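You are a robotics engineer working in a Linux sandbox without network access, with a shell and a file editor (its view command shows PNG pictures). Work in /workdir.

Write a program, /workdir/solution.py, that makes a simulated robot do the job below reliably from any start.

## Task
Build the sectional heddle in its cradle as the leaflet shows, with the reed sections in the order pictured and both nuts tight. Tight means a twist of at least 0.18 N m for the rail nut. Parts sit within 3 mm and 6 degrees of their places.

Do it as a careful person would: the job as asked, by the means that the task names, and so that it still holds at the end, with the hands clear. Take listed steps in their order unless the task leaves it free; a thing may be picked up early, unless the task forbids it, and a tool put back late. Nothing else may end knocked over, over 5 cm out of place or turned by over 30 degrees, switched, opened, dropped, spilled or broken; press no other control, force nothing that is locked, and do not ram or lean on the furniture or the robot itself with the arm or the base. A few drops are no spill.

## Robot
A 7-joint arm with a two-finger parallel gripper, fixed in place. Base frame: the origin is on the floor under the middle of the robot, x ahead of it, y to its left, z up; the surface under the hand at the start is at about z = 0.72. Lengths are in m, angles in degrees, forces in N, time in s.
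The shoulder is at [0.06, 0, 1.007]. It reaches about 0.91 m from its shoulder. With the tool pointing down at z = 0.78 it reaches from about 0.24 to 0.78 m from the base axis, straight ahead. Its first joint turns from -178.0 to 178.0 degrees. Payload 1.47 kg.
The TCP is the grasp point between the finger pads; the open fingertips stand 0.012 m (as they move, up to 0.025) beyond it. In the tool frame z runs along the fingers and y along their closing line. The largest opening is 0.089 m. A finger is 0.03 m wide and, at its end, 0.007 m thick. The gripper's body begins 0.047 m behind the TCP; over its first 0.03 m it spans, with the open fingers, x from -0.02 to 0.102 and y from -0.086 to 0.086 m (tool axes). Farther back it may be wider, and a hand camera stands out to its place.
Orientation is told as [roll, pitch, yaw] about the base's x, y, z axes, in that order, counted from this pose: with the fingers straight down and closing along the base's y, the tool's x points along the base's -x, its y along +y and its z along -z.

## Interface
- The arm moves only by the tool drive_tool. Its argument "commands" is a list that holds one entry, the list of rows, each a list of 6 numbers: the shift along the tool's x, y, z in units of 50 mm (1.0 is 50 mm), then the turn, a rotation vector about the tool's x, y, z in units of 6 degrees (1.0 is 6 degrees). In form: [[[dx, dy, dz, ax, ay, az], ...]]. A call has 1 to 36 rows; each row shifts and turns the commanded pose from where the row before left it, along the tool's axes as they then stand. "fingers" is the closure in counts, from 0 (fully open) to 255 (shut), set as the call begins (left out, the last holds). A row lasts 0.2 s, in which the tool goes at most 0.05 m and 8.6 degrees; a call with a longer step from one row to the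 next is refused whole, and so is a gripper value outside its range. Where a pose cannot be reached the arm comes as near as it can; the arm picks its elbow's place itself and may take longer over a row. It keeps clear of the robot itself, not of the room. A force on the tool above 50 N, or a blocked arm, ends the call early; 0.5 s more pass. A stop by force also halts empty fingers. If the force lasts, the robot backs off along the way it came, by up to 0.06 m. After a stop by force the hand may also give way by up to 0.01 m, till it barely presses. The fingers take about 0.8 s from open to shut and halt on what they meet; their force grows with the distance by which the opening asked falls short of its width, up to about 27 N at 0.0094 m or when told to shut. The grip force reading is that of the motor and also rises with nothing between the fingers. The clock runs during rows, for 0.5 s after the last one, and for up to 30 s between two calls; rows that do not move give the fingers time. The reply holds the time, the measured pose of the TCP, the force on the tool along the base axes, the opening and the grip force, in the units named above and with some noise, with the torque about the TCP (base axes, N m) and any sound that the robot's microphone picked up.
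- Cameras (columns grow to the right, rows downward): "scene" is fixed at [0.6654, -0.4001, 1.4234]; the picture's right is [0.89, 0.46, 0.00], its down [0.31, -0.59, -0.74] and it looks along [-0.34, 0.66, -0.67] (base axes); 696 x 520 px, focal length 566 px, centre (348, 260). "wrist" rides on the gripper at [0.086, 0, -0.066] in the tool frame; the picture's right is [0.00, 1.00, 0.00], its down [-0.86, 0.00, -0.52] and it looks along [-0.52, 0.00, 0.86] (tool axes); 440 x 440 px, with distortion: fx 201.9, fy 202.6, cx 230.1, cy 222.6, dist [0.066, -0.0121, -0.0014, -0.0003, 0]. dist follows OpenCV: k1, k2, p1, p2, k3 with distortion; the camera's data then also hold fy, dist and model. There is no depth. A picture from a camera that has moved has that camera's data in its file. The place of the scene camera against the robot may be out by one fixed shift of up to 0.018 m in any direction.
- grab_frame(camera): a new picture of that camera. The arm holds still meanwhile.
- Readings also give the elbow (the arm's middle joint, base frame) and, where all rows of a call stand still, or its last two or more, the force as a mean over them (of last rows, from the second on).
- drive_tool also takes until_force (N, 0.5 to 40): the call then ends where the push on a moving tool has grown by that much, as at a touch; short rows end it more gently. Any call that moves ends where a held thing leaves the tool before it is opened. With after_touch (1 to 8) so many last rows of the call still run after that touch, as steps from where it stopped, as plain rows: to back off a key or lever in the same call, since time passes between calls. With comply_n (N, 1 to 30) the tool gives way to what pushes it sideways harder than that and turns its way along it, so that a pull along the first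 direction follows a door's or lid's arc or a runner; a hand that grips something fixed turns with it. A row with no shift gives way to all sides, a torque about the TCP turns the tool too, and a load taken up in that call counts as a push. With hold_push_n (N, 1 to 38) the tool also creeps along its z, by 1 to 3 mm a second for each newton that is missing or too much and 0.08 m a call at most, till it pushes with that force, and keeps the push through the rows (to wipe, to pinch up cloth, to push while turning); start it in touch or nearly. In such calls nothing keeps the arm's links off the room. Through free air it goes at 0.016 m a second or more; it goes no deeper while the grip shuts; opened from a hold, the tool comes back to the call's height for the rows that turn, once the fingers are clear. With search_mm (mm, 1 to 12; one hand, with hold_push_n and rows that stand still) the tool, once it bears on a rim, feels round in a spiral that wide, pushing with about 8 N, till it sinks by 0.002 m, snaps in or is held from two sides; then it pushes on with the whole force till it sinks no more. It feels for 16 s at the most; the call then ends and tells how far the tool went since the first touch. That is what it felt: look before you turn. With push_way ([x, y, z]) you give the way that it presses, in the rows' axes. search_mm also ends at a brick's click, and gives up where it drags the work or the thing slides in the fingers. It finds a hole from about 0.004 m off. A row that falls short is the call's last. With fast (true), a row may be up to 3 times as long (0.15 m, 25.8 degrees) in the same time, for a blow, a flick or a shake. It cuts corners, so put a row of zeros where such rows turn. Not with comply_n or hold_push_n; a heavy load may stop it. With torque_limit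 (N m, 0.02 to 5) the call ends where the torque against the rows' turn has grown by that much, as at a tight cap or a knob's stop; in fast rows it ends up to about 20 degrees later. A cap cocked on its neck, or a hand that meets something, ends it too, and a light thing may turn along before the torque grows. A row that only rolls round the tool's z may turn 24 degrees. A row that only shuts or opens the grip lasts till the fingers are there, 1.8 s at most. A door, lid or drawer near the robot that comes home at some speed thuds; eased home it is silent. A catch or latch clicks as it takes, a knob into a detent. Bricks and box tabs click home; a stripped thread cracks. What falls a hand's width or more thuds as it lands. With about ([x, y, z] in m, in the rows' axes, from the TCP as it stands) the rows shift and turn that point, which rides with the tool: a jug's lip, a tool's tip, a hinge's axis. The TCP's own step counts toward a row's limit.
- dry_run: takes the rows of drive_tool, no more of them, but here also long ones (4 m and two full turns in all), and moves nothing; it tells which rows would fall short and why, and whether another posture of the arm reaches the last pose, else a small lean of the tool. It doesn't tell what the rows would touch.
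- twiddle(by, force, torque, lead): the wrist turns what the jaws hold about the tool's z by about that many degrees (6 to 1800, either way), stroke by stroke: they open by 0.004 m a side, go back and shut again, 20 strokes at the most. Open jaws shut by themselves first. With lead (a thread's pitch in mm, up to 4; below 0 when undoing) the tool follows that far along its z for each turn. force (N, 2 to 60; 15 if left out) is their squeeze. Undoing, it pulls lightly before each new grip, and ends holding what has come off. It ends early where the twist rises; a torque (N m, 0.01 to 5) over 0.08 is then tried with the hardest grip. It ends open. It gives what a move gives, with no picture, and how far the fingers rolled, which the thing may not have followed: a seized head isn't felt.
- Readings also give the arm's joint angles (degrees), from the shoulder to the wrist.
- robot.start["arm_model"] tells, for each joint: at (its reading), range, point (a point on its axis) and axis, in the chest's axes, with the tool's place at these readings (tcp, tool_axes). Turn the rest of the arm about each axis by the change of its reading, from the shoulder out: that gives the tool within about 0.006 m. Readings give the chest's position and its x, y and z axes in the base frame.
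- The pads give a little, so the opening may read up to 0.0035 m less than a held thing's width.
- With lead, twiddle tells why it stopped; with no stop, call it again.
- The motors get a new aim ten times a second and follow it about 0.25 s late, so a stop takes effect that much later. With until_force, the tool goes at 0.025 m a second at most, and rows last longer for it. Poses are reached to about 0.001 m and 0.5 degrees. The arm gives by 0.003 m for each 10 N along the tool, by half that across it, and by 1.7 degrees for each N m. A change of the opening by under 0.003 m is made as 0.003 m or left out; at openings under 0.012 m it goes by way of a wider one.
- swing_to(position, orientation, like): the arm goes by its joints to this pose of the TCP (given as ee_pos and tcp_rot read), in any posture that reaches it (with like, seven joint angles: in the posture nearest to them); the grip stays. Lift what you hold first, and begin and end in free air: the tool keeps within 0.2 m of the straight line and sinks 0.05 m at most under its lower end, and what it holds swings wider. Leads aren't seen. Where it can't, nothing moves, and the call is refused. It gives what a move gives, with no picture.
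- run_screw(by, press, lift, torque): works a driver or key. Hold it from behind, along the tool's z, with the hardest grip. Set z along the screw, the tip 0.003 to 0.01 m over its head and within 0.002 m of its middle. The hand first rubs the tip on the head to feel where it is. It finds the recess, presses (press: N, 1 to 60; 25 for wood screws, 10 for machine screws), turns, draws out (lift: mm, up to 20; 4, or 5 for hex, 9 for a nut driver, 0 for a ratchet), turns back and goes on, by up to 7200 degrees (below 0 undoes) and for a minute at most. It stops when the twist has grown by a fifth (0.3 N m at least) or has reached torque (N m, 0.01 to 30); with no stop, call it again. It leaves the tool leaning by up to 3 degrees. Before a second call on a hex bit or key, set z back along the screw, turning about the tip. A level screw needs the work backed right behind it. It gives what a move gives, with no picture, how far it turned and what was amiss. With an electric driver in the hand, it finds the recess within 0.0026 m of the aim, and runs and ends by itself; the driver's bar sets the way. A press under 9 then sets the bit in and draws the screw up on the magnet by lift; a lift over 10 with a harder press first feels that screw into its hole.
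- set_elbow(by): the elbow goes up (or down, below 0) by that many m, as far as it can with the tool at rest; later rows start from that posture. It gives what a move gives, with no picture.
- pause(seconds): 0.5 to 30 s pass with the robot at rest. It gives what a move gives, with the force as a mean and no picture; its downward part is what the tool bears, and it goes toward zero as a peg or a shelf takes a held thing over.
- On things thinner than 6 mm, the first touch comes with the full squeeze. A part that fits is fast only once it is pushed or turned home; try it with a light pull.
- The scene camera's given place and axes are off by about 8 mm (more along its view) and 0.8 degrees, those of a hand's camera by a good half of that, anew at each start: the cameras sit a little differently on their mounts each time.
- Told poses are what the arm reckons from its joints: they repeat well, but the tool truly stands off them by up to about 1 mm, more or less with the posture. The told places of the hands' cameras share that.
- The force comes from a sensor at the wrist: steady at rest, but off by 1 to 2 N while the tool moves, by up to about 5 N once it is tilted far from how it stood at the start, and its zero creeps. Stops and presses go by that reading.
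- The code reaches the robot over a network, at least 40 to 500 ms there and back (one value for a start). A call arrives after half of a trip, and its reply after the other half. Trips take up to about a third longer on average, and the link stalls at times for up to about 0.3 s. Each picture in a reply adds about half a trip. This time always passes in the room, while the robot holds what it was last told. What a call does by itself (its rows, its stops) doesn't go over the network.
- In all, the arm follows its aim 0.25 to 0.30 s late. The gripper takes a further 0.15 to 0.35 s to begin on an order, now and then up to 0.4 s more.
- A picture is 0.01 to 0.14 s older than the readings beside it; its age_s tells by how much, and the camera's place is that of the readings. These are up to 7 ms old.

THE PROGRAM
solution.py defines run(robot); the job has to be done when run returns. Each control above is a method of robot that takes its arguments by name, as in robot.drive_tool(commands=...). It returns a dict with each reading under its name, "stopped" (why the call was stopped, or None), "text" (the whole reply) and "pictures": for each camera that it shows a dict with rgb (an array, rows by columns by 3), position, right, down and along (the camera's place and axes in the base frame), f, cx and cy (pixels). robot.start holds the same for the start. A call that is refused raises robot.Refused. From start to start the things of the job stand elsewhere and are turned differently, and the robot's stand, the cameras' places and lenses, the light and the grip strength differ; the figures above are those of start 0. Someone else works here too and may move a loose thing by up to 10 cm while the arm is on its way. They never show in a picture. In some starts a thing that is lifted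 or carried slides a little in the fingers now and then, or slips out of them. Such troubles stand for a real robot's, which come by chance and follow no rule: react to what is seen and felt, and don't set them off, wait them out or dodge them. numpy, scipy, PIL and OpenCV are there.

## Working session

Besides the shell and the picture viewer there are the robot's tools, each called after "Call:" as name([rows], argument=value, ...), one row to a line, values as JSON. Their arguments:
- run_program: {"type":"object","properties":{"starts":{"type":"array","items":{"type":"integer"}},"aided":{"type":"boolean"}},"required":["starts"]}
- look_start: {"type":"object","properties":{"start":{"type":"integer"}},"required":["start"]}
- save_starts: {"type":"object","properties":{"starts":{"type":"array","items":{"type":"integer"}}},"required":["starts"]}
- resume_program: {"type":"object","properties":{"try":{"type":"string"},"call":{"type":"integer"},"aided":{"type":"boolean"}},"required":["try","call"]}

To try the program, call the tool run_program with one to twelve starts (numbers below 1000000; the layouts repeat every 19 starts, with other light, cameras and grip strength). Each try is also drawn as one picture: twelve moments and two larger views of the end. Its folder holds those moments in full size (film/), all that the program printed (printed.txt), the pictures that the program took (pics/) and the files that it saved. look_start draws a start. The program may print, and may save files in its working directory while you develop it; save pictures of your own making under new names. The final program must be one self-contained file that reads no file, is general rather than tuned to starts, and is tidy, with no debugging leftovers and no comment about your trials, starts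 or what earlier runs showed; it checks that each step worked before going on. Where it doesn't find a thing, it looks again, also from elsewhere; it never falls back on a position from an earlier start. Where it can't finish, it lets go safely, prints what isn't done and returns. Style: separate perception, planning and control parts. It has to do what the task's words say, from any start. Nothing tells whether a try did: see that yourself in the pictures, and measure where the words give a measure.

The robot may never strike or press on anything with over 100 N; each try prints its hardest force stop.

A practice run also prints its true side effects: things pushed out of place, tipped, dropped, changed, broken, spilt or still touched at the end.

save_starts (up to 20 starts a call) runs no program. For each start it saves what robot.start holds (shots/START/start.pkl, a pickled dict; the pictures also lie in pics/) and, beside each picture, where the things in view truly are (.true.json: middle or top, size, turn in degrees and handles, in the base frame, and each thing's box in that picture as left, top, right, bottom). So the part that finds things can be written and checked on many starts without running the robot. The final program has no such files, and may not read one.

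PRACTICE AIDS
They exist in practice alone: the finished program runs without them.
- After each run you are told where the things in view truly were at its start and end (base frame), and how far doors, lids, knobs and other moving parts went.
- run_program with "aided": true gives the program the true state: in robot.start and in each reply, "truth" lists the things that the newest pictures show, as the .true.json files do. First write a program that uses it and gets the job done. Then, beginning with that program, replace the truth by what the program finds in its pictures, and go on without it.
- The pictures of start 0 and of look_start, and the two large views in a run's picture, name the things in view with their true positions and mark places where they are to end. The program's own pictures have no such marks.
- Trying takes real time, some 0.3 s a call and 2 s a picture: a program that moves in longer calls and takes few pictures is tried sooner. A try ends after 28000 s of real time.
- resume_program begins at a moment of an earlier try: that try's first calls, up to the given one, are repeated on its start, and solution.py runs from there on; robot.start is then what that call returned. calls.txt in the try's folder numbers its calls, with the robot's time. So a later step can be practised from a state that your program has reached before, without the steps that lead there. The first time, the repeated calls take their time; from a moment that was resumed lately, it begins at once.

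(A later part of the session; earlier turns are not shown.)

```bash
cd /workdir; cat src/d_scene.py
```

```text
# ======================================================================================
# Perception: finding and following the things on the table
# ======================================================================================

TABLE_HEIGHT = 0.72
ON_TABLE = spreads(3, 3, 0.7, 0.1, 0.1, 3)
AT_KNOWN_HEIGHT = spreads(3, 3, 0.05, 0.05, 0.05, 3)
NEARLY_KNOWN = spreads(1, 1, 0.02, 0.02, 0.02, 0.4)
IN_FINGERS = spreads(0.3, 1, 0.05, 0.8, 0.15, 0.15)
ON_THREAD = spreads(1, 1, 3, 0.3, 0.3, 0.1)
SEATED = spreads(1, 1, 0.3, 1, 0.5, 0.5)
BORNE_OUT = 0.45
STOCK = {CRADLE: ("cradle", 1), STUDDED_RAIL: ("studded rail", 1), GROOVED_RAIL: ("grooved rail", 1),
         REED: ("reed", 8), RACK: ("rack", 2), POST: ("post", 2), NUT: ("nut", 2)}
LEAFLET_ORDER = ("blue", "white", "yellow", "yellow", "white", "blue")
REED_TINTS = {"blue": (0, -32), "white": (6, 20), "yellow": (4, 58), "red": (48, 38)}
U = spreads(1, 1, 1, 1, 1, 1)  # DEV


def colours_at(views, points, parts=(), own=None):
    """The Lab colours of these points (base frame) in all views that show them."""
    colours = [np.zeros((0, 3))]
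    for view in views:
        pixels = view.project(points)
        colours.append(sample(view.lab, pixels[None])[0][view.inside(pixels) & ~view.hidden(points, parts, own)])
    return np.vstack(colours)


def reed_tint(reed, views, parts):
    """Lab's a and b. Goes by the most vivid samples of head and foot, as glare and shade wash colours out."""
    xs, ys = np.linspace(-16, 16, 7) * MM, span(REED_THICKNESS / 2)
    spots = block(xs, ys, np.array([19.5, 90, 95]) * MM) + block(span(REED_WIDTH / 2), [0], np.array([89, 92, 95]) * MM)
    colours = colours_at(views, moved(reed.pose, spots + block(xs, [0], [REED_HEIGHT])), [reed, *parts], reed)
    if len(colours) < 6:
        return None
    vividness = norm(colours[:, 1:] - (3, 10), axis=1)
    return np.median(colours[vividness >= np.quantile(vividness, 0.6), 1:], axis=0)


def looks_like_cradle(pose, views):
    """The cradle is a slate-blue strip with wood on both sides."""
    xs = np.linspace(-0.12, 0.12, 25)
    strips = [colours_at(views, moved(pose, np.c_[xs, y + 0 * xs, 0 * xs]))[:, 2] for y in (0, 0.047, -0.047)]
    if min(map(len, strips)) < 4:
        return False
    middle, left, right = map(np.median, strips)
    return middle < 10 and min(left, right) > middle + 8


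def facing_robot(pose):
    """The pose or its half turn, whichever has its y axis away from the robot."""
    return pose if pose[:2, 1] @ pose[:2, 3] > 0 else pose @ turn("z", np.pi)


def spot_cradle(view):
    """The cradle's rough pose, or None."""
    table = TableMap([view], shift(0.2, 0, TABLE_HEIGHT), (0.65, 0.85), cell=3 * MM)
    for pose in table.search(CRADLE, count=25):
        if looks_like_cradle(pose, [view]):
            return facing_robot(pose)
    return None


def overlaps(part, other):
    top = moved(inv(other.pose) @ part.pose, part.shape.points[part.shape.telling])
    return any((solid.clearance(top) < 0.9 * MM).mean() > 0.05 for solid in other.shape.solids)


def seats_in(cradle, rail=None, top_rail=None):
    """The heddle's seats in the leaflet's order. Where a rail is not yet in place, its seat stands in for it."""
    bottom = Seat("studded rail", STUDDED_RAIL, cradle, shift(z=CRADLE_FLOOR), CRADLE_WALL)
    rail, height = rail or bottom, STUDDED_HEIGHT + POST_HEIGHT
    reeds = [Seat(f"{colour} reed", REED, rail, shift(x, 0, STUDDED_HEIGHT - TENON), TENON)
             for colour, x in zip(LEAFLET_ORDER, POCKET_XS)]
    posts = [Seat("post", POST, rail, shift(x, 0, STUDDED_HEIGHT), STUD_TOP - STUDDED_HEIGHT) for x in span(STUD_X)]
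    top = Seat("grooved rail", GROOVED_RAIL, rail, shift(z=height), STUD_TOP - height)
    nuts = [Seat("nut", NUT, top_rail or top, shift(x, 0, GROOVED_HEIGHT), top.guided - GROOVED_HEIGHT)
            for x in span(STUD_X)]
    return [bottom, *reeds[::-1], *posts, top, *nuts]


class Bench:
    """What is known of the things on the table."""

    def __init__(self, origin):
        self.origin, self.parts = origin, []

    def shaped(self, shape):
        return [part for part in self.parts if part.shape is shape]

    def others(self, part):
        return [other for other in self.parts if other is not part]

    def occupant(self, seat):
        return next((part for part in self.parts if seat.takes(part)), None)

    def seats(self):
        bases = self.shaped(CRADLE)
        for shape in STUDDED_RAIL, GROOVED_RAIL:
            if bases:
                rail = self.occupant(next(seat for seat in seats_in(*bases) if seat.shape is shape))
                if rail and rail.pose[:3, 0] @ self.origin[:3, 0] < 0:
                    rail.pose = rail.pose @ turn("z", np.pi)
                bases.append(rail)
        return seats_in(*bases) if bases else []

    def loose(self, name=None):
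        """The things, or those of this name, that are not part of the heddle yet."""
        fitted = [self.occupant(seat) for seat in self.seats()]
        return [part for part in self.parts if part not in fitted and part.shape in STOCK and name in (None, part.name)]

    def missing(self):
        """The names of the things that the job needs and that were not found."""
        needed = ["cradle", "leaflet", "rack", "rack"] + [seat.name for seat in seats_in(None)]
        return list((collections.Counter(needed) - collections.Counter(part.name for part in self.parts)).elements())

    def slots(self):
        return [rack.pose @ shift(0, y, SLOT_FLOOR) for rack in self.shaped(RACK) for y in SLOT_YS]

    def detect(self, shape, poses, views, leeway=ON_TABLE):
        """Adds the parts that the views truly show at the proposed poses, the surest first."""
        name, count = STOCK[shape]
        trials = [Part(name, shape, pose) for pose in poses]
        trials = [part for part in trials if not any(overlaps(part, other) for other in self.parts)]
        for part in trials:
            fit({part: leeway}, views, self.parts, reaches=(2.5, 1.5, 1))
        for share, part in sorted(((support(part, views, self.parts), part) for part in trials), key=lambda x: -x[0]):
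            if share < BORNE_OUT or len(self.shaped(shape)) == count:
                break
            part.tint = reed_tint(part, views, self.parts) if shape is REED else ()
            if part.tint is not None and not any(overlaps(part, other) for other in self.parts):
                part.share = share  # DEV
                self.parts.append(part)
        self.name_reeds()

    def name_reeds(self):
        """The kit has two reeds of each colour, which settles the doubtful ones."""
        reeds, colours = self.shaped(REED), 2 * list(REED_TINTS)
        misfits = [norm(reed.tint - REED_TINTS[colour]) ** 2 for reed in reeds for colour in colours]
        for i, k in zip(*linear_sum_assignment(np.reshape(misfits, (len(reeds), len(colours))))):
            reeds[i].name = f"{colours[k]} reed"

    def lacks(self, shape):
        return len(self.shaped(shape)) < STOCK[shape][1]

    def search(self, shapes, views):
        """Looks all over the table for upright parts of these shapes."""
        table = TableMap(views, self.origin, (0.58, 0.32))
        for shape in filter(self.lacks, shapes):
            self.detect(shape, table.search(shape, SLOT_FLOOR * (shape is REED), 4 + 2 * STOCK[shape][1] + 8 * shape.is_round), views)
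        self.refine(views)

    def take_stock(self, views):
        """Drops the things that are no longer where they were, and finds those that are lacking."""
        matches = match_features(views)
        if not self.parts:
            calibrate(views[0].camera, matches)
        gone = [part for part in self.loose() if not self.confirm(part, views, ON_TABLE)]
        self.parts = [part for part in self.parts if part not in gone]
        self.search([CRADLE], views)
        for cradle in self.shaped(CRADLE):
            self.origin = cradle.pose = facing_robot(cradle.pose)
        for seat in self.seats():
            if self.lacks(seat.shape) and not self.occupant(seat) and seat.base in self.parts:
                heights = np.arange(0, seat.guided, 2 * MM) if seat.shape is NUT else [0.0]
                self.detect(seat.shape, [seat.pose @ shift(z=z) for z in heights], views)
        self.search([STUDDED_RAIL, GROOVED_RAIL], views)
        self.search([REED, RACK, POST, NUT], views)
        self.detect(REED, self.slots(), views)
        if not self.shaped(LEAFLET):
            self.place_leaflet(triangulate(matches))

    def refine(self, views):
        leeway = {part: ON_TABLE for part in self.loose()}
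        fit({**leeway, views[0].camera: CAMERA_LEEWAY / 3}, views, self.parts)

    def place_leaflet(self, points):
        """The leaflet leans behind the cradle; its print tells how far behind."""
        for part in self.parts:
            local = moved(inv(part.pose), points)
            points = points[np.min([solid.clearance(local) for solid in part.shape.solids], axis=0) > 10 * MM]
        x, y, z = moved(inv(self.origin), points).T
        feet = (y - z * np.tan(LEAFLET_LEAN))[(np.abs(x) < 0.3) & (z > 15 * MM)]
        feet = feet[(feet > 0.06) & (feet < 0.3)]
        if len(feet) > 4:
            foot = feet[(np.abs(feet[:, None] - feet) < 4 * MM).sum(1).argmax()]
            foot = np.median(feet[np.abs(feet - foot) < 5 * MM])
            print("leaflet", foot, (np.abs(feet - foot) < 5 * MM).sum(), len(feet))  # DEV
            self.parts.append(Part("leaflet", LEAFLET, self.origin @ shift(y=foot)))

    def shows(self, part, views):
        """Tells whether the part is about where it is thought to be."""
        trial, others = Part(part.name, part.shape, part.pose), self.others(part)
        fit({trial: SEATED}, views, others)
        print("   shows", part.name, round(support(trial, views, others), 2), untwist(inv(part.pose) @ trial.pose) / U)  # DEV
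        return support(trial, views, others) >= BORNE_OUT

    def confirm(self, part, views, leeway):
        """Tells whether the part is about where it is thought to be, and if so updates its pose."""
        trial, others = Part(part.name, part.shape, part.pose), self.others(part)
        fit({trial: leeway}, views, others)
        share = support(trial, views, others)
        print("   confirm", part.name, round(share, 2), untwist(inv(part.pose) @ trial.pose) / U)  # DEV
        if share >= BORNE_OUT:
            part.pose = trial.pose
        return share >= BORNE_OUT


class Hold:
    """Follows a held part, which can slide and swivel between the pads.

    A grid of slides (swivel at the part's far end, tool x, tool z) is scored in each picture. Near the last
    slide the scores add up over the pictures, so that edges of the background lose out; a slide elsewhere
    is believed only if it fits much better."""

    STEP = 0.75 * MM

    def __init__(self, part, grip, tool):
        offset = untwist(inv(tool) @ part.pose @ grip.tool) * (1, 0, 1, 0, 1, 0)
        self.part, self.grip, self.gripped = part, grip, twist(offset) @ inv(grip.tool)
        part.pose, part.held = self.gripped, True
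        self.lever = max(30 * MM, norm(moved(self.gripped, part.shape.points) - grip.pads, axis=1).max())
        self.slides = np.moveaxis(np.mgrid[-20:21, -14:15, -4:25], 0, -1) * self.STEP
        self.belief, self.evidence, self.counted = self.around(np.zeros(3)), 1.0, np.eye(4)

    def around(self, slide):
        doubt = (((self.slides - slide) / (1 * MM, 1 * MM, 0.1 * MM)) ** 2).sum(-1)
        return np.where(doubt < 7, -0.015 * doubt, -np.inf)

    def best(self, scores):
        return self.slides[np.unravel_index(scores.argmax(), scores.shape)]

    def pose_after(self, swivel, x, z):
        pads = shift(*self.grip.pads)
        return shift(x, 0, z) @ pads @ turn("y", swivel / self.lever) @ inv(pads) @ self.gripped

    def scores(self, view, parts):
        """How well each slide of the grid puts the part's outline on the picture's edges."""
        outline = Outline(self.part, view, parts)
        if len(outline.points) < 4:
            return np.zeros(self.belief.shape)
        in_plane = outline.slopes()[0][:, :3] @ self.part.pose[[0, 2], :3].T
        weights = outline.weights * np.minimum(norm(in_plane, axis=1) * MM, 1) ** 2
        chosen = np.searchsorted(np.cumsum(weights), (np.arange(100) + 0.5) / 100 * weights.sum())
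        normals = (outline.drawn()[1][chosen] @ [1, 1j]) ** 2
        field = edge_field(view.lab, 2).astype(np.complex64)
        field, to_camera = np.dstack([field.real, field.imag]), inv(view.pose) @ view.tool
        shifts = self.slides[0, ..., 1:].reshape(-1, 1, 2) @ to_camera[:3, [0, 2]].T
        scores = []
        for swivel in self.slides[:, 0, 0, 0]:
            points = moved(to_camera @ self.pose_after(swivel, 0, 0), outline.points[chosen])
            found = sample(field, view.pixels((points + shifts).astype(np.float32)))
            scores.append(np.maximum(found[..., 0] * normals.real + found[..., 1] * normals.imag, 0).mean(1))
        self.evidence = max(self.evidence, weights.sum())
        return np.reshape(scores, self.belief.shape) * weights.sum() / self.evidence

    def update(self, view, parts):
        scores = self.scores(view, parts)
        ways = (self.slides - self.best(self.belief)) / MM
        rivals = scores - 0.07 - norm(ways * (0.012, 0.02, 0.004), axis=-1)
        gain = rivals.max() - scores[np.isfinite(self.belief)].max()  # DEV
        if rivals.max() > scores[np.isfinite(self.belief)].max():
            self.belief = self.around(self.best(rivals)) + scores
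        elif distance(view.tool, self.counted) > 10 * MM:
            self.belief, self.counted = self.belief + scores, view.tool
        self.part.pose = self.pose_after(*self.best(self.belief))
        fit({self.part: IN_FINGERS}, [view], parts, reaches=(3, 1.5, 1, 0.8))
        print("   hold", self.best(self.belief) / MM, "SLID" if gain > 0 else "", np.round([gain, scores.ravel()[self.belief.argmax()], support(self.part, [view], parts)], 2), untwist(inv(self.pose_after(*self.best(self.belief))) @ self.part.pose) / U)  # DEV
```

```bash
cd /workdir; cat src/e_plan.py
```

```text
# ======================================================================================
# Planning
# ======================================================================================

CRUISE_HEIGHT = 1.08


class Kinematics:
    """The arm's joints, for telling which poses it reaches with its elbow up."""

    def __init__(self, start):
        model = start["arm_model"]
        chest = frame(np.array(start["chest axes"]).T, start["chest position"])
        self.zero, self.limits = np.array(model["at"]) * DEG, np.array(model["range"]) * DEG
        self.points = moved(chest, model["point"])
        self.axes = unit(np.array(model["axis"]) @ chest[:3, :3].T)
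        self.tool = chest @ frame(Rotation.from_matrix(np.array(model["tool_axes"]).T).as_matrix(), model["tcp"])
        self.shoulder = self.points[0]

    def forward(self, joints):
        pose, axes, points = np.eye(4), [], []
        for axis, point, angle in zip(self.axes, self.points, joints - self.zero):
            axes.append(pose[:3, :3] @ axis)
            points.append(moved(pose, point))
            spin = cv2.Rodrigues(axis * angle)[0]
            pose = pose @ frame(spin, point - spin @ point)
        pose = pose @ self.tool
        return pose, np.c_[np.cross(axes, pose[:3, 3] - np.array(points)), axes].T

    def solve(self, pose):
        """Joint angles for the pose, or None if it is out of reach."""
        out = pose[:2, 3] - self.shoulder[:2]
        bearing = np.arctan2(out[1], out[0])
        joints = np.array([bearing, 20 * DEG, 0, 100 * DEG, 0, 60 * DEG, wrap(bearing - heading(pose))])
        used = [0, 1, 3, 4, 5, 6]
        for _ in range(30):
            now, jacobian = self.forward(joints)
            miss = np.r_[pose[:3, 3] - now[:3, 3], cv2.Rodrigues(pose[:3, :3] @ now[:3, :3].T)[0].ravel()]
            if norm(miss) < 5e-4:
                return wrap(joints)
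            jacobian = jacobian[:, used]
            step = np.linalg.solve(jacobian.T @ jacobian + 1e-4 * np.eye(6), jacobian.T @ miss)
            joints[used] += step / max(1, np.abs(step).max() / 0.4)
        return None

    def reaches(self, pose, least_bend=40 * DEG):
        joints = self.solve(pose)
        return (joints is not None and joints[3] > least_bend
                and (np.minimum(joints - self.limits[:, 0], self.limits[:, 1] - joints) > 15 * DEG).all())

    def drawn_in(self, pose):
        """The pose, shifted toward the robot as far as is needed to reach it."""
        inward = unit(self.shoulder[:2] - pose[:2, 3])
        for step in np.arange(0, 0.25, 0.01):
            nearer = shift(*(inward * step)) @ pose
            joints = self.solve(nearer)
            if joints is not None and joints[3] > 38 * DEG:
                return nearer
        return pose


def hand_pose(place, yaw=0.0, tilt=0.0):
    """The tool pointing down at a place. At yaw 0 its camera is on the place's -x side; a tilt raises the camera."""
    return place @ turn("z", yaw) @ TOOL_DOWN @ turn("y", tilt)


def lookout_poses():
    """High views all round the front of the robot."""
    return [hand_pose(turn("z", bearing * DEG) @ shift(0.4, 0, CRUISE_HEIGHT), -90 * DEG) for bearing in (-50, 0, 50, 100, -100)]


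def survey_poses(cradle, variant):
    """Views along the table from both ends, varied enough to calibrate the hand's camera."""
    cradle = cradle @ shift(0.025 * np.sin(2.4 * variant), 0.02 * (np.cos(2.4 * variant) - 1))
    stations = [(-0.31, -0.04, 0.20, 0, 15), (-0.17, 0.02, 0.18, 0, -18), (-0.06, 0.06, 0.23, 0, 22),
                (0.06, 0.06, 0.23, 0, 22), (0.05, -0.09, 0.18, 0, 15), (0.22, 0.0, 0.19, 0, 0),
                (0.26, -0.04, 0.21, -90, 0), (0.31, -0.04, 0.20, 180, 15), (0.17, 0.02, 0.18, 180, -18),
                (-0.02, -0.08, 0.18, 180, 20), (-0.22, 0.0, 0.19, 180, 0), (-0.22, -0.04, 0.21, -90, 0)]
    return [hand_pose(cradle @ shift(x, y, z), yaw * DEG, tilt * DEG) for x, y, z, yaw, tilt in stations]


def inspection_poses(cradle):
    """Slanting views of the heddle's front."""
    return [hand_pose(cradle @ shift(-side * 0.08, -0.09, 0.18), (90 - side * 55) * DEG, -10 * DEG) for side in (-1, 1)]


def poses_along(start, end, spin, shares):
    """Poses at these shares of the straight way; spin is the turn about the vertical."""
    rest = untwist(inv(turn("z", spin) @ start) @ end)[3:]
    return [frame((turn("z", share * spin) @ start @ twist(np.r_[0, 0, 0, share * rest]))[:3, :3],
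                  start[:3, 3] + share * (end[:3, 3] - start[:3, 3])) for share in shares]


def row_shares(start, end, spin, step):
    """The share of the way that is done after each row, eased at both ends."""
    rest = untwist(inv(turn("z", spin) @ start) @ end)[3:]
    length = max(distance(start, end) / step, (abs(spin) + norm(rest)) / (8 * DEG))
    speeds = np.r_[0.25, 0.6, np.ones(int(np.ceil(length)) - 1), 0.6, 0.25] if length > 0.5 else np.ones(1)
    return np.cumsum(speeds) / speeds.sum()


def line(start, end, step, spin=0.0):
    return poses_along(start, end, spin, row_shares(start, end, spin, step))


class Terrain:
    """How high the things stand over each spot of the table."""

    CELL, HALF = 2 * MM, np.array([0.7, 0.45])

    def __init__(self, origin, parts):
        self.table, self.to_table = origin[2, 3], inv(levelled(origin))
        self.heights, self.grown = np.zeros((2 * self.HALF[::-1] / self.CELL).astype(int), np.float32), {}
        bodies = [moved(part.pose, solid.corners) for part in parts for solid in part.shape.solids]
        for corners in sorted(bodies, key=lambda corners: corners[:, 2].max()):
            cv2.fillConvexPoly(self.heights, cv2.convexHull(self.cells(corners)), corners[:, 2].max())

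    def cells(self, points):
        cells = ((moved(self.to_table, points)[:, :2] + self.HALF) / self.CELL).round()
        return np.clip(cells, 0, np.array(self.heights.shape[::-1]) - 1).astype(np.int32)

    def overlap(self, points, margin):
        """How far the points have to rise to keep the margin from all things."""
        if margin not in self.grown:
            size = 2 * round(margin / self.CELL) + 1
            self.grown[margin] = cv2.dilate(self.heights, cv2.getStructuringElement(cv2.MORPH_ELLIPSE, (size, size)))
        columns, rows = self.cells(points).T
        return (self.grown[margin][rows, columns] + margin - points[:, 2]).max()

    def room(self, points):
        """The margin that the points keep to the sides, in coarse steps; half of it will do from above."""
        for margin in np.array([14, 8, 4, 2]) * MM:
            if self.overlap(points, margin) < margin / 2 + 0.5 * MM:
                return margin
        return 0.0

    def route(self, start, end, spin, cloud, step):
        """Rows that rise from the start, cross over all things and finish at or above the end."""
        shares = np.r_[0, row_shares(start, end, spin, step)]
        fine = np.interp(np.arange(3 * len(shares) - 2) / 3, np.arange(len(shares)), shares)
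        needs = []
        for pose in poses_along(start, end, spin, fine):
            points = moved(pose, cloud)
            needs.append(pose[2, 3] + max(0, self.overlap(points, 14 * MM), self.table + 20 * MM - points[:, 2].min()))
        rows = np.arange(len(shares))
        needs = (np.array(needs) - np.maximum(np.abs(rows[:, None] - np.arange(len(fine)) / 3) - 0.7, 0) * step).max(1)
        heights = np.minimum(np.maximum.accumulate(needs), np.maximum.accumulate(needs[::-1])[::-1])
        poses = [shift(z=z - pose[2, 3]) @ pose for z, pose in zip(heights, poses_along(start, end, spin, shares))]
        return line(start, poses[0], step) + poses[1:]


class Grip:
    """A way to hold a part: the tool's pose in the part's frame, and how much the choice is disliked."""

    def __init__(self, spot, depth, width, yaw, tilt, cost=0.0):
        self.pads = np.array([0, 0, fingertip(width) - depth])
        self.tool = hand_pose(shift(*spot), yaw, tilt) @ shift(*-self.pads)
        self.width, self.opening, self.tilt = width, round(width + 14 * MM, 3), tilt
        self.cost = cost + abs(tilt) / (5 * DEG) + (tilt < 0)

    @property
    def cloud(self):
        return np.vstack([hand_cloud(self.opening), hand_cloud(self.width)])


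def grips_for(shape):
    ends, around = (0, np.pi), np.arange(24) * 15 * DEG
    tilts = np.array([0, 8, 14, -10, 20, 26, 32, -20]) * DEG
    if shape is REED:
        return [Grip((0, 0, 93 * MM), 11 * MM, REED_THICKNESS, yaw, tilt) for yaw in ends for tilt in tilts]
    if shape is STUDDED_RAIL:
        return [Grip((x, 0, 16 * MM), 10 * MM, RAIL_WIDTH, yaw, 0, abs(x) / (10 * MM))
                for yaw in ends for x in np.array([0, -20, 20, -40, 40, -60, 60]) * MM]
    if shape is GROOVED_RAIL:
        return [Grip((-np.cos(yaw) * x, 0, 12 * MM), 8 * MM, RAIL_WIDTH, yaw, 0, cost)
                for yaw in ends for x, cost in ((62 * MM, 0), (80 * MM, 2), (30 * MM, 4), (0, 4))]
    if shape is POST:
        return [Grip((0, 0, 64 * MM), 12 * MM, 2 * POST_RADIUS, yaw, tilt) for yaw in around for tilt in tilts]
    ways = [(0, tilt) for tilt in tilts] + list(itertools.product(span(8 * MM), tilts[:4]))
    return [Grip((aside * np.cos(yaw), aside * np.sin(yaw), 7.5 * MM + FINGER_WIDTH / 2 * np.sin(abs(tilt))),
                 5.5 * MM, 2 * NUT_RADIUS, yaw, tilt, abs(aside) / (3 * MM))
            for yaw in around for aside, tilt in ways]


class Plan:
    """How a part gets to its seat: the grip, its turn on the seat and the side from which it comes down."""

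    def __init__(self, part, grip, seat, turned, aside):
        self.part, self.grip, self.seat, self.turned, self.aside = part, grip, seat, turned, aside

    def tool_at(self, offset):
        """The tool's pose that puts the held part at this offset from its seat."""
        return self.seat.pose @ offset @ self.turned @ inv(self.part.pose)

    def offset_at(self, tool):
        return inv(self.seat.pose) @ tool @ self.part.pose @ inv(self.turned)


class Planner:
    """Chooses grips that are clear of all things and within reach, both where a part is and where it goes."""

    def __init__(self, kinematics, bench):
        self.kinematics, self.bench = kinematics, bench

    def terrain(self, without=None):
        return Terrain(self.bench.origin, [part for part in self.bench.others(without) if not part.held])

    def final_terrain(self, without):
        """The table as it will be when only the nuts are left to fit."""
        seats = [seat for seat in self.bench.seats() if seat.shape is not NUT]
        staying = [part for part in self.bench.others(without) if part.name not in {seat.name for seat in seats}]
        return Terrain(self.bench.origin, staying + seats)

    def within_reach(self, pose, rise):
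        return self.kinematics.reaches(pose) and self.kinematics.reaches(shift(z=rise) @ pose, 30 * DEG)

    def grips_at(self, shape, pose, terrain, straight):
        """The grips that have room and are within reach, with their costs."""
        for grip in sorted(grips_for(shape), key=lambda grip: grip.cost):
            if not (straight and grip.cost):
                room = terrain.room(moved(pose @ grip.tool, grip.cloud))
                if room and self.within_reach(pose @ grip.tool, 45 * MM):
                    yield grip, grip.cost + 12 * MM / room

    def aside(self, seat):
        """A reed comes down a little away from its neighbour, and the grooved rail where it hides nothing."""
        if seat.shape is REED:
            xs = [moved(inv(seat.pose), reed.pose[:3, 3]) for reed in self.bench.shaped(REED) if not reed.held]
            return shift(x=-4 * MM * sum(np.sign(x[0]) for x in xs if 30 * MM < norm(x) < 60 * MM))
        return shift(y=-35 * MM * (seat.shape is GROOVED_RAIL))

    def turns(self, seat, grip):
        """The part's possible turns on the seat, with their costs. The camera should look along the heddle."""
        if seat.shape.is_round:
            return [(turn("z", k * np.pi / 4 - heading(grip.tool)), 2 * (k % 4 > 0)) for k in range(8)]
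        return [(turned, 3 * (seat.shape is REED and (turned @ grip.tool)[0, 0] > 0))
                for turned in (np.eye(4), turn("z", np.pi))]

    def choose(self, part, seat, hand):
        """The best plan for bringing the part to the seat, or None."""
        terrain, best, least = self.terrain(part), None, np.inf
        for grip, cost in self.grips_at(part.shape, part.pose, terrain, part.shape is NUT and seat.guided > 0):
            if grip.cost > least:
                break
            tool = part.pose @ grip.tool
            for turned, dislike in self.turns(seat, grip):
                there = seat.pose @ turned @ grip.tool
                total = cost + dislike + np.abs(wrap(np.diff([heading(x) for x in (hand, tool, there)]))).sum() / np.pi
                if total < least and terrain.room(moved(there, grip.cloud)) and self.within_reach(there, seat.guided + 20 * MM):
                    best, least = Plan(part, grip, seat, turned, self.aside(seat)), total
        return best

    def awkward(self, pose, nut):
        """Whether a nut at this pose could not be gripped straight when its turn comes."""
        return not any(self.grips_at(NUT, pose, self.final_terrain(nut), True))

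    def clearings(self, part):
        """Seats on free spots of the table between the racks, the nearest to the part first."""
        cradle, terrain = self.bench.shaped(CRADLE)[0], self.terrain(part)
        seats = [Seat(part.name, part.shape, cradle, shift(x, y))
                 for x in np.arange(-0.36, 0.37, 0.03) for y in (-0.13, -0.105, -0.08, 0.085)]
        free = [seat for seat in seats if terrain.overlap(moved(seat.pose, part.shape.cloud), 24 * MM) < 0]
        return sorted(free, key=lambda seat: distance(seat.pose, part.pose))

    def relocation(self, nut, hand):
        """A plan that brings an awkward nut to a better spot, or None."""
        if any(self.grips_at(NUT, nut.pose, self.terrain(nut), False)):
            for seat in self.clearings(nut):
                plan = not self.awkward(seat.pose, nut) and self.choose(nut, seat, hand)
                if plan:
                    return plan
        return None
```

```bash
cd /workdir; cat src/f_control.py src/g_job.py
```

```text
# ======================================================================================
# Control: the arm
# ======================================================================================

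class Setback(Exception):
    """A step did not work out and has to be tried afresh."""


class Arm:
    """Moves the hand in base coordinates and takes pictures."""

    def __init__(self, robot):
        self.robot, self.reply = robot, robot.start
        self.kinematics = Kinematics(robot.start)
        self.hand_camera, self.room_camera = Camera(True), Camera(False)
        self.aim, self.held_width = self.pose, None

    @property
    def pose(self):
        axes = Rotation.from_euler("xyz", self.reply["tcp_rot"], degrees=True).as_matrix()
        return frame(axes @ TOOL_DOWN[:3, :3], self.reply["ee_pos"])

    @property
    def gap(self):
        return float(np.clip(self.reply["finger_gap"], 0, FULL_OPENING))

    @property
    def holding(self):
        return self.held_width is not None and abs(self.gap - self.held_width) < 3.5 * MM

    def drive(self, rows, **options):
        """One call. Tells whether it was stopped, and raises if that was not asked for or the load is gone."""
        self.reply = self.robot.drive_tool(commands=[np.round(rows, 6).tolist()], **options)
        stopped = self.reply["stopped"]
        if self.held_width and not self.holding:
            self.aim = self.pose
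            raise Setback("the part is not in the fingers")
        if stopped and not {"until_force", "hold_push_n"} & set(options):
            self.aim = self.pose
            raise Setback(f"the move ended early ({stopped})")
        return bool(stopped)

    def follow(self, path, rest=0, **options):
        """Drives through the poses, one a row, then stands for some rows. Tells whether a touch ended it."""
        path = list(path)
        path += [path[-1] if path else self.aim] * rest
        while path:
            chunk, path = path[:36], path[36:]
            touched = self.drive([untwist(inv(a) @ b) / spreads(50, 50, 50, 6, 6, 6)
                                  for a, b in zip([self.aim] + chunk, chunk)], **options)
            start, self.aim = self.aim, chunk[-1]
            if touched:
                way = unit(self.aim[:3, 3] - start[:3, 3])
                self.aim = shift(*(way * (way @ (self.pose - self.aim)[:3, 3]))) @ self.aim
            miss = untwist(inv(self.aim) @ self.pose)
            if norm(miss[:3]) > 6 * MM or norm(miss[3:]) > 2.5 * DEG:
                self.aim = self.pose
            if touched:
                return True
        return False

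    def spin_to(self, target):
        """The turn about the vertical that leads to the target, the way round that the last joint allows."""
        spin = wrap(heading(target) - heading(self.aim))
        joints, now = self.kinematics.solve(target), np.array(self.reply["joint angles"]) * DEG
        if joints is not None and distance(self.aim, target) + abs(spin) * 0.1 > 0.03:
            expected = (joints - now) @ [1, 0, np.cos(now[1]), 0, 0, 0, -1]
            spin += 2 * np.pi * np.round((expected - spin) / (2 * np.pi))
        return spin

    def move(self, target, step=0.01, rest=0):
        self.follow(line(self.aim, target, step, wrap(heading(target) - heading(self.aim))), rest)

    def rise(self, height, rest=0):
        self.move(shift(z=height) @ self.aim, 0.015, rest)

    def feel(self, target, force, rest=0):
        """A slow straight move that ends at a touch. Tells whether it did."""
        count = max(1, int(np.ceil(distance(self.aim, target) / (5 * MM))))
        path = poses_along(self.aim, target, 0.0, np.arange(1, count + 1) / count)
        return self.follow(path, rest, until_force=force)

    def sink(self, depth, force, rest=0):
        return self.feel(shift(z=-depth) @ self.aim, force, rest)

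    def settle(self, force):
        """Presses down and gives way to the sides, so that a chamfer can lead the held part in."""
        down = self.aim[:3, :3].T @ [0, 0, -1]
        self.drive(np.zeros((8, 6)), hold_push_n=force, comply_n=1, push_way=down.tolist())
        self.aim = self.pose

    def open(self, gap):
        counts = np.interp(gap / MM, [0, 18.8, 29.6, 36.8, 54, 71.6, 88.8], [255, 200, 170, 150, 100, 50, 0])
        self.held_width = None
        self.follow([], 3, fingers=int(round(counts)))

    def close(self, width):
        self.held_width = width
        self.follow([], 5, fingers=255)

    def twiddle(self, torque, pitch):
        """Turns a nut down for a while. Tells whether the torque was reached."""
        self.held_width = None
        self.reply = self.robot.twiddle(by=1800, force=15, torque=torque, lead=pitch / MM)
        self.aim = self.pose
        return "torque asked for" in (self.reply["stopped"] or "")

    def swing(self, target):
        """Goes to a pose in free air and arrives with the elbow up."""
        joints = self.kinematics.solve(target)
        angles = Rotation.from_matrix(target[:3, :3] @ TOOL_DOWN[:3, :3].T).as_euler("xyz", degrees=True)
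        try:
            if joints is not None:
                self.reply = self.robot.swing_to(position=target[:3, 3].tolist(), orientation=angles.tolist(),
                                                 like=(joints / DEG).tolist())
                self.aim = self.pose
        except self.robot.Refused:
            pass
        self.follow(line(self.aim, target, 0.03, self.spin_to(target)), 1)

    def raise_elbow(self):
        """The elbow wanders sideways over many moves; this puts it back on top."""
        if abs(self.reply["joint angles"][2]) > 30:
            print("   elbow", self.reply["joint angles"], self.reply["elbow"], self.reply["ee_pos"])  # DEV
            self.reply = self.robot.set_elbow(by=0.3)
            print("   elbow", self.reply["joint angles"], self.reply["elbow"], self.reply["ee_pos"], self.reply["time"])  # DEV

    def look(self):
        """A picture from the hand. The moves that follow are reckoned from the pose that it tells."""
        view = View(self.robot.grab_frame(camera="wrist")["pictures"]["wrist"], self.hand_camera, self.gap)
        self.aim = view.tool
        return view

    def look_from_room(self):
        return View(self.robot.grab_frame(camera="scene")["pictures"]["scene"], self.room_camera, self.gap, self.pose)


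# ======================================================================================
# Control: handling the parts
# ======================================================================================

HOVER = 3.5 * MM
NUT_TORQUE, THREAD_PITCH = 0.26, 1 * MM
NUDGES = [(0, 0, 0), (0, 0, 0), (1, 0, 0), (-1, 0, 0), (0, 1, 0), (0, -1, 0), (0, 0, 1), (0, 0, -1),
          (1, 1, 0), (-1, -1, 0), (1, -1, 0), (-1, 1, 0), (2, 0, 0), (-2, 0, 0)]


class Handler:
    """Picks parts up and fits them to their seats, by sight and by touch."""

    def __init__(self, arm, bench, planner):
        self.arm, self.bench, self.planner = arm, bench, planner
        self.hold = self.way_back = None

    def travel(self, target, rest=4):
        """Goes over all things to the target, or to a pose straight above it."""
        arm = self.arm
        cloud = hand_cloud(round(arm.gap + 1 * MM, 3))
        if self.hold:
            cloud = np.vstack([cloud, moved(self.hold.part.pose, self.hold.part.shape.cloud) + (0, 0, 5 * MM)])
        step = 0.025 if self.hold else 0.033
        arm.follow(self.planner.terrain().route(arm.aim, target, arm.spin_to(target), cloud, step), rest)

    def tour(self, poses):
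        """Takes a picture from each pose, or from as near to it as the arm gets."""
        views = []
        for pose in poses:
            self.travel(self.arm.kinematics.drawn_in(pose), rest=5)
            self.arm.raise_elbow()
            views.append(self.arm.look())
        return views

    def watch(self):
        view = self.arm.look()
        self.hold.update(view, self.bench.parts)
        return view

    def reach(self, part, grip):
        """Brings the open fingers round a part."""
        arm = self.arm
        arm.open(grip.opening)
        self.travel(shift(z=45 * MM) @ part.pose @ grip.tool)
        arm.raise_elbow()
        if not self.bench.confirm(part, [arm.look()], AT_KNOWN_HEIGHT):
            raise Setback(f"the {part.name} is not where it was")
        target = part.pose @ grip.tool
        arm.move(shift(z=max(35 * MM, arm.aim[2, 3] - target[2, 3] - 10 * MM)) @ target)
        if arm.feel(target, 6):
            raise Setback(f"the fingers met something on the way to the {part.name}")

    def pick(self, part, grip):
        arm = self.arm
        self.reach(part, grip)
        arm.close(grip.width)
        cradle, socket = self.bench.shaped(CRADLE)[0], {REED: TENON, POST: PEG_HEIGHT}.get(part.shape, 0.0)
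        home = Seat(part.name, part.shape, cradle, inv(cradle.pose) @ levelled(part.pose), socket)
        self.way_back = Plan(part, grip, home, np.eye(4), np.eye(4))
        if part.shape is POST:
            self.bench.parts.append(Part("peg", PEG, part.pose))
        view = arm.look()
        print("   closed", arm.gap, untwist(inv(part.pose @ grip.tool) @ view.tool) / U)  # DEV
        self.hold = Hold(part, grip, view.tool)
        self.hold.update(view, self.bench.parts)
        arm.rise(30 * MM, 3)
        self.watch()

    def aim(self, plan, offset, tolerance):
        """Looks and corrects till the held part is at this offset from its seat."""
        swivel = np.clip(tolerance / np.abs(plan.part.shape.points[:, 0]).max(), 0.15 * DEG, 0.6 * DEG)
        for gain in 1.0, 0.7, 0.7, 0.7, 0.7, None:
            view = self.watch()
            self.bench.confirm(plan.seat.base, [view], NEARLY_KNOWN)
            miss = untwist(inv(offset) @ plan.offset_at(view.tool))
            print("   miss", miss / U)  # DEV
            miss[3:] *= np.abs(miss[3:]) > [0.7 * DEG, max(swivel, 0.4 * DEG), swivel]
            if gain is None or (norm(miss[:2]) < tolerance and abs(miss[2]) < 3 * tolerance and not miss[3:].any()):
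                return
            place = plan.seat.pose @ offset
            self.arm.move(place @ inv(twist(gain * miss)) @ inv(place) @ view.tool, rest=2)

    def height_left(self, plan):
        """How far the higher end of the held part is above its seat."""
        ends = [(x, 0, 0) for x in span(np.abs(plan.part.shape.points[:, 0]).max())]
        offset = plan.offset_at(self.watch().tool)
        print("   left", untwist(offset) / U, self.arm.reply["wrist_force"], self.arm.reply["ft_torque"])  # DEV
        return moved(offset, ends)[:, 2].max()

    def bring(self, plan):
        """Carries the held part to just over its seat."""
        arm, over = self.arm, plan.aside @ shift(z=plan.seat.guided + 14 * MM)
        self.travel(plan.tool_at(over))
        height = plan.offset_at(arm.aim)[2, 3]
        if height > over[2, 3] + 20 * MM:
            self.aim(plan, plan.aside @ shift(z=height), 1.5 * MM)
            arm.feel(plan.tool_at(over), 5, rest=2)
        self.bench.confirm(plan.seat.base, [self.watch()], AT_KNOWN_HEIGHT)
        arm.move(plan.tool_at(shift(z=plan.seat.guided + 8 * MM)))
        arm.move(plan.tool_at(shift(z=plan.seat.guided + HOVER)), rest=2)

    def enter(self, plan):
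        """Feels the held part past the rim of its seat. Where it lands on the rim, it tries a little aside."""
        arm, guided = self.arm, plan.seat.guided
        spacing, inside = 1.8 * MM if plan.part.shape is REED else 1.1 * MM, max(guided - 4 * MM, 3 * MM)
        for x, y, swivel in np.array(NUDGES) * spacing:
            self.aim(plan, upright(x, y, guided + HOVER, swivel / STUD_X), 0.6 * MM)
            touched = arm.sink(HOVER + 8 * MM, 5, rest=1)
            left = self.height_left(plan)
            if touched and left > inside and plan.part.shape.is_round:
                arm.settle(6)
                left = self.height_left(plan)
            if left <= inside:
                return left
            arm.rise(guided + HOVER - plan.offset_at(arm.aim)[2, 3], 2)
        raise Setback(f"the {plan.part.name} does not go in")

    def place(self, plan):
        """Puts the held part on its seat and presses it home; a nut goes as far as its thread."""
        self.bring(plan)
        left = self.enter(plan)
        if plan.seat.guided:
            for force in 6, 12, 20:
                self.arm.sink(left + 5 * MM, force)
                left = self.height_left(plan)
                if left < 2 * MM or plan.part.shape is NUT:
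                    break
            else:
                raise Setback(f"the {plan.part.name} does not go home")
        plan.part.pose, plan.part.held = plan.seat.pose @ plan.turned, False
        if plan.part.shape is NUT and plan.seat.guided:
            plan.part.pose = shift(z=left) @ plan.part.pose
        self.hold = None

    def withdraw(self, part, grip):
        """Lets go, backs off and checks that the part has stayed."""
        self.arm.open(grip.opening)
        for rise in 45 * MM, 30 * MM:
            self.arm.rise(rise, 3)
            if self.bench.shows(part, [self.arm.look()]):
                return
        self.bench.parts.remove(part)
        raise Setback(f"the {part.name} did not stay in place")

    def screw(self, nut, seat, grip):
        """Turns the nut between the fingers down till it is tight."""
        arm = self.arm
        for _ in range(6):
            tight = arm.twiddle(NUT_TORQUE, THREAD_PITCH)
            print("   twiddle", arm.reply["fingers rolled"], arm.reply["strokes"], arm.reply["ft_torque"])  # DEV
            nut.pose = seat.pose @ shift(z=0 if tight else 2 * MM)
            if not self.bench.confirm(nut, [arm.look()], ON_THREAD):
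                raise Setback("the nut is not on its stud")
            print("   nut at", untwist(inv(seat.pose) @ nut.pose) / U, untwist(inv(seat.pose) @ arm.aim @ inv(grip.tool)) / U)  # DEV
            height = (inv(seat.pose) @ nut.pose)[2, 3]
            if tight and height < 2 * MM:
                nut.pose, nut.tight = seat.pose, True
                return
            place = upright(*seat.pose[:2, 3], nut.pose[2, 3] + 1.5 * MM, heading(arm.aim) - heading(grip.tool))
            arm.move(place @ grip.tool, rest=2)
        raise Setback("the nut does not get tight")

    def let_go(self):
        """Puts a part that is still held back where it came from, and frees the hand."""
        arm = self.arm
        try:
            if self.hold and arm.holding:
                arm.rise(0.0)
                self.place(self.way_back)
        except Setback:
            if arm.holding:
                arm.sink(0.2, 5)
        if self.hold:
            self.bench.parts.remove(self.hold.part)
        self.hold = None
        arm.open(min(max(arm.gap, arm.held_width or 0) + 12 * MM * bool(arm.held_width), FULL_OPENING))
        arm.rise(max(0.0, self.bench.origin[2, 3] + 0.19 - arm.aim[2, 3]))


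# ======================================================================================
# The job
# ======================================================================================

ROUNDS = 8


class Builder:
    def __init__(self, robot):
        self.arm = Arm(robot)
        self.bench = self.planner = self.handler = None

    def find_cradle(self):
        """Spots the cradle from the room's camera, or else from the hand at several bearings."""
        arm = self.arm
        cradle = spot_cradle(View(arm.robot.start["pictures"]["scene"], arm.room_camera, arm.gap, arm.pose))
        arm.rise(max(0, CRUISE_HEIGHT - arm.aim[2, 3]))
        for pose in lookout_poses():
            if cradle is None:
                arm.swing(pose)
                cradle = next((x for x in map(spot_cradle, (arm.look_from_room(), arm.look())) if x is not None), None)
        if cradle is None:
            raise Setback("the cradle is not in sight")
        first = survey_poses(cradle, 0)[0]
        arm.swing(arm.kinematics.drawn_in(shift(z=CRUISE_HEIGHT - first[2, 3]) @ first))
        self.bench = Bench(cradle)
        self.planner = Planner(arm.kinematics, self.bench)
        self.handler = Handler(arm, self.bench, self.planner)

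    def survey(self, variant):
        """Looks the table over, from other places for each variant, and takes stock."""
        self.bench.take_stock(self.handler.tour(survey_poses(self.bench.origin, variant)))
        print("survey", len(REC.log), untwist(self.arm.hand_camera.error) / U)  # DEV
        print([(part.name, *(untwist(inv(self.bench.origin) @ part.pose) / U)[[0, 1, 2]].round().astype(int).tolist(), round(float(getattr(part, "share", 0)), 2), *np.round(part.tint if part.shape is REED else []).astype(int).tolist()) for part in self.bench.parts])  # DEV
        if self.bench.missing():
            raise Setback("not found: " + ", ".join(self.bench.missing()))

    def carry_out(self, plan):
        print("   grip", round(heading(inv(self.bench.origin) @ plan.part.pose @ plan.grip.tool) / DEG), round(heading(plan.turned @ plan.grip.tool) / DEG), plan.grip.tilt / DEG, plan.grip.tool[:3, 3] / MM)  # DEV
        self.handler.pick(plan.part, plan.grip)
        self.handler.place(plan)
        if plan.part.shape is NUT and plan.seat.guided:
            self.handler.screw(plan.part, plan.seat, plan.grip)
        self.handler.withdraw(plan.part, plan.grip)

    def stage_nuts(self):
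        """Moves nuts that could not be gripped straight at the end to where they can."""
        for nut in self.bench.loose("nut"):
            plan = self.planner.awkward(nut.pose, nut) and self.planner.relocation(nut, self.arm.aim)
            if plan:
                print("relocating", len(REC.log), plan.seat.on_base[:2, 3])  # DEV
                self.carry_out(plan)

    def fill(self, seat):
        self.stage_nuts()
        print(seat.name, self.arm.reply["time"], len(REC.log))  # DEV
        for part in sorted(self.bench.loose(seat.name), key=lambda part: distance(part.pose, seat.pose)):
            plan = self.planner.choose(part, seat, self.arm.aim)
            if plan:
                return self.carry_out(plan)
        raise Setback(f"no way was found to bring the {seat.name} to its place")

    def tighten(self, nut, seat):
        """Finishes a nut that is on its stud already."""
        grip = next(self.planner.grips_at(NUT, nut.pose, self.planner.terrain(nut), True), [None])[0]
        if not grip:
            raise Setback("no way was found to grip the nut on its stud")
        self.handler.reach(nut, grip)
        self.handler.screw(nut, seat, grip)
        self.handler.withdraw(nut, grip)

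    def undone(self):
        """The seats that still need work, in the leaflet's order, each with what sits there."""
        pairs = [(seat, self.bench.occupant(seat)) for seat in self.bench.seats()]
        return [(seat, part) for seat, part in pairs if not part or (part.shape is NUT and not part.tight)]

    def inspect(self):
        """The names of the heddle's parts that a last look does not bear out."""
        views = self.handler.tour(inspection_poses(self.bench.origin))
        self.arm.rise(80 * MM)
        return [seat.name for seat in self.bench.seats() if not self.bench.shows(self.bench.occupant(seat), views)]

    def build(self):
        """Each round begins with a survey and goes on till the job is done or something goes wrong."""
        for variant in range(ROUNDS):
            try:
                if not self.bench or not self.bench.shaped(CRADLE):
                    self.find_cradle()
                self.survey(variant)
                while self.undone():
                    seat, part = self.undone()[0]
                    self.tighten(part, seat) if part else self.fill(seat)
                doubts = ", ".join(self.inspect())
                print(f"Fitted, but not borne out at the end: {doubts}." if doubts else "The heddle is built and tight.")
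                return
            except Setback as setback:
                print(f"Setback: {setback}.")
                print(len(REC.log))  # DEV
                if self.handler:
                    self.handler.let_go()
        names = [seat.name for seat, _ in self.undone()] if self.bench and self.bench.seats() else ["everything"]
        print("Not done:", ", ".join(names) or "the last check")


def run(robot):
    Builder(robot).build()
```

```bash
cd /workdir; cat dev/build.py dev/lib.py dev/x_drop.py dev/x_rec.py dev/x_railonly.py dev/x_all.py dev/brief.sh dev/t_drop.py dev/t_rp.py
```

```text
import sys,glob
src=''.join(open(f).read() for f in sorted(glob.glob('/workdir/src/*.py')))
if not sys.argv[1:]: src=''.join(l for l in src.splitlines(True) if not l.rstrip().endswith('# DEV'))
src=src.rstrip()+'\n'
for extra in sys.argv[1:]:
    src+='\n\n'+open(f'/workdir/dev/x_{extra}.py').read()
compile(src,'s','exec')
open('/workdir/solution.py','w').write(src)
print(len(src.splitlines()),'lines')
import sys,glob,pickle,json,os,time
sys.path.insert(0,'/workdir/dev')
from mont import mont
exec(compile(''.join(open(f).read() for f in sorted(glob.glob('/workdir/src/*.py'))),'/workdir/dev/_all.py','exec'))
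open('/workdir/dev/_all.py','w').write(''.join(open(f).read() for f in sorted(glob.glob('/workdir/src/*.py'))))
np.set_printoptions(precision=2,suppress=True,linewidth=200)
def draw(view,parts,s=2,allparts=None,crop=None):
    im=cv2.resize(view.rgb,None,fx=s,fy=s,interpolation=cv2.INTER_CUBIC)
    for p in parts:
        for o in outlines(p,[view],allparts or parts):
            px,n,_=o.drawn();off,c=o.measure(1.)
            for q,f,k,w in zip(px,off,c,o.weights):
                col=(0,255,0) if abs(f)<.5 and k>2 else (0,200,255) if abs(f)<1 and k>2 else (255,0,255)
                cv2.circle(im,tuple(((q+.5)*s-.5).round().astype(int).tolist()),1 if s>2 else 0,col,-1)
    if crop is not None: im=im[crop[1]*s:crop[3]*s,crop[0]*s:crop[2]*s]
    return im
def pv(T): 
    v=untwist(T);return np.r_[v[:3]*1000,v[3:]/DEG]
def truth(start):
    L=[]
    for c in ['scene','wrist']:
        L+=[((t['name'],tuple(t['centre'])),t) for t in json.load(open(f'/workdir/shots/{start}/pics/000_{c}.true.json'))['things']]
    return list(dict(L).values())
class Fake: pass
def load(run):
    L=pickle.load(open(f'/workdir/runs/{run}/log.pkl','rb'));r=Fake();r.start=L[0][2];arm=Arm(r);V={}
    for i,(n,k,rep) in enumerate(L):
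        if isinstance(rep,str): continue
        if n=='grab_frame':
            c=k['camera'];V[i]=View(rep['pictures'][c],arm.hand_camera if c=='wrist' else arm.room_camera,arm.gap,arm.pose)
        elif 'ee_pos' in rep: arm.reply=rep
    return arm,L,V
import pickle as _pk2
def run(robot):
    rng=np.random.default_rng(int(abs(sum(robot.start['ee_pos']))*1e4))
    b=Builder(robot);b.find_cradle();b.survey(0);h=b.handler;arm=b.arm;cases=[]
    def drop(seat):
        for part in sorted(b.bench.loose(seat.name),key=lambda p:distance(p.pose,seat.pose)):
            plan=b.planner.choose(part,seat,arm.aim)
            if plan: break
        else: return
        try:
            h.pick(part,plan.grip)
            target=plan.tool_at(plan.aside@shift(z=seat.guided+14*MM))
            cloud=np.vstack([hand_cloud(round(arm.gap+MM,3)),moved(part.pose,part.shape.cloud)+(0,0,5*MM)])
            path=b.planner.terrain().route(arm.aim,target,arm.spin_to(target),cloud,.025)
            k=int(rng.uniform(.05,.8)*len(path));arm.follow(path[:k]);arm.held_width=None
            at=path[min(k+2,len(path)-1)]@part.pose
            arm.follow(path[k:k+5],2,fingers=int(np.interp(plan.grip.width/MM+5,[0,18.8,29.6,36.8],[255,200,170,150])))
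        except Setback: at=arm.aim@part.pose if part.held else part.pose
        b.bench.parts.remove(part);h.hold=None;arm.held_width=None;arm.rise(max(0,.92-arm.aim[2,3]))
        arm.open(.06)
        a=len(REC.log);h.tour(survey_poses(b.bench.origin,len(cases)+1))
        cases.append(dict(name=part.name,at=at,first=a,last=len(REC.log),error=arm.hand_camera.error,origin=b.bench.origin,parts=[(p.name,p.pose,p.tint) for p in b.bench.parts]))
        _pk2.dump(cases,open('cases.pkl','wb'))
    if RAIL_ONLY: return drop(b.bench.seats()[0])
    b.fill(b.bench.seats()[0])
    chosen=set(rng.choice(6,3,replace=False)+1)
    for i in range(1,11):
        seat=b.bench.seats()[i]
        if i in chosen or i in(7,10) or (i==9 and rng.random()<.5): drop(seat)
        elif i<7:
            try: b.fill(seat)
            except Setback: h.let_go()
import pickle as _pk, time as _time, traceback as _tb
np.set_printoptions(precision=2,suppress=True,linewidth=220)
class _Rec:
    def __init__(s,robot):
        s._r=robot; s.start=robot.start; s.Refused=robot.Refused; s.log=[('start',{},robot.start)]
    def __getattr__(s,name):
        f=getattr(s._r,name)
        def call(**k):
            try: r=f(**k)
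            except s.Refused as e:
                s.log.append((name,k,str(e))); print('   REFUSED',name,e); raise
            s.log.append((name,k,r))
            if r.get('stopped'): print('   [%d] %s stopped: %s F=%s'%(len(s.log)-1,name,r['stopped'],r.get('wrist_force')))
            return r
        return call
_run=run
def run(robot):
    rec=_Rec(robot); globals()['REC']=rec
    t=_time.process_time()
    import io,contextlib
    out=io.StringIO()
    try:
        with contextlib.redirect_stdout(out): _run(rec)
    except Exception: print(_tb.format_exc()[-600:]); out.write(_tb.format_exc())
    open('out.txt','w').write(out.getvalue())
    print(' | '.join(l[:90] for l in out.getvalue().splitlines() if l.startswith(('Setback','The hed','Not done','Fitted'))))
    print('cpu',_time.process_time()-t,'calls',len(rec.log))
    _pk.dump(rec.log,open('log.pkl','wb'))
RAIL_ONLY=True
RAIL_ONLY=False
#!/bin/bash
# condensed log up to the n-th setback
/workdir/dev/show.sh $1 | awk -v N=${2:-9} '/^Setback/{n++} n<N || (n==N && /^Setback/)' | python3 -c "
import sys,re
out=''
for l in sys.stdin:
    l=l.rstrip();s=l.strip();w=s.split()
    if not w: continue
    if not l.startswith(' '):
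        out+='\n'+(l[:100] if not l.startswith('[(') else 'stock '+' '.join(re.findall(r'\'(\w)\w* reed\', [-\d]+, [-\d]+, [-\d]+, ([\d.]+)',l).__repr__().replace('\'','').replace(',','').split()))
    elif w[0]=='miss': out+='.'
    elif w[0]=='hold':
        if 'SLID' in s: out+=' SLID'+re.search(r'\[.*?\]',s).group(0)
    elif w[0]=='left': out+=' L'+re.search(r'\[.*?\]',s).group(0).replace('[ ','[').split(']')[0].split()[2].join('[]')
    elif w[0]=='confirm':
        v=float(re.search(r' ([\d.]+) \[',s).group(1))
        if v<.55: out+=' c(%s %.2f)'%(w[1],v)
    elif w[0]=='shows': out+=' shows '+re.search(r' ([\d.]+) \[',s).group(1)
    elif 'TOUCH' in s: out+=' T'+w[0]
    elif w[0] in('closed',): pass
    elif w[0]=='grip': out+=' g%s/%s/%s'%tuple(w[1:4])
    else: out+=' {'+s[:140]+'}'
print(out)
"
import pickle,sys,numpy as np
np.set_printoptions(precision=3,suppress=True,linewidth=200)
for run in sys.argv[1:]:
    L=pickle.load(open(f'/workdir/runs/{run}/log.pkl','rb'))
    for i,(n,k,r) in enumerate(L):
        if isinstance(r,dict) and 'left the tool' in (r.get('stopped') or ''):
            print(run,i,r['text'][:900].replace('\n',' | '))
            prev=next(L[j][2] for j in range(i-1,0,-1) if 'ee_pos' in L[j][2]); print('  before',prev['ee_pos'],prev['time'],'rows',len(k['commands'][0]))
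            seen={}
            for j in range(i,min(len(L),i+28)):
                for t in L[j][2].get('truth',[]):
                    if abs(t.get('tilt',0))>1 and 'leaflet' not in t['name']: seen[t['name']]=t
            for t in seen.values(): print('  ',t)
from replay import *
run=sys.argv[1];crop=[int(a) for a in sys.argv[2].split(',')];idx=[int(a) for a in sys.argv[3:]];ims=[]
L=pickle.load(open(f"/workdir/runs/{run}/log.pkl","rb"));idx=[next(j for j in range(i,len(L)) if L[j][0]=="grab_frame") for i in idx];del L
s=max(1,min(int(1500/min(len(idx),4)/(crop[2]-crop[0])),int(1100/(crop[3]-crop[1]))))
def hook(i,b,G):
    if i in idx:
        ims.append(draw(G,b.views[i],b.bench.parts,s,crop=crop))
        if b.handler and b.handler.hold: print(i,b.handler.hold.part.name,G["untwist"](b.handler.hold.part.pose@G['TOOL_DOWN'])/G['spreads'](1,1,1,1,1,1),file=sys.stderr)
replay(run,max(idx),hook)
while len(ims)>4 and len(ims)%4: ims.append(ims[0]*0)
cv2.imwrite('/workdir/v/v.png',np.vstack([np.hstack(ims[k:k+4]) for k in range(0,len(ims),4)])[...,::-1])
```

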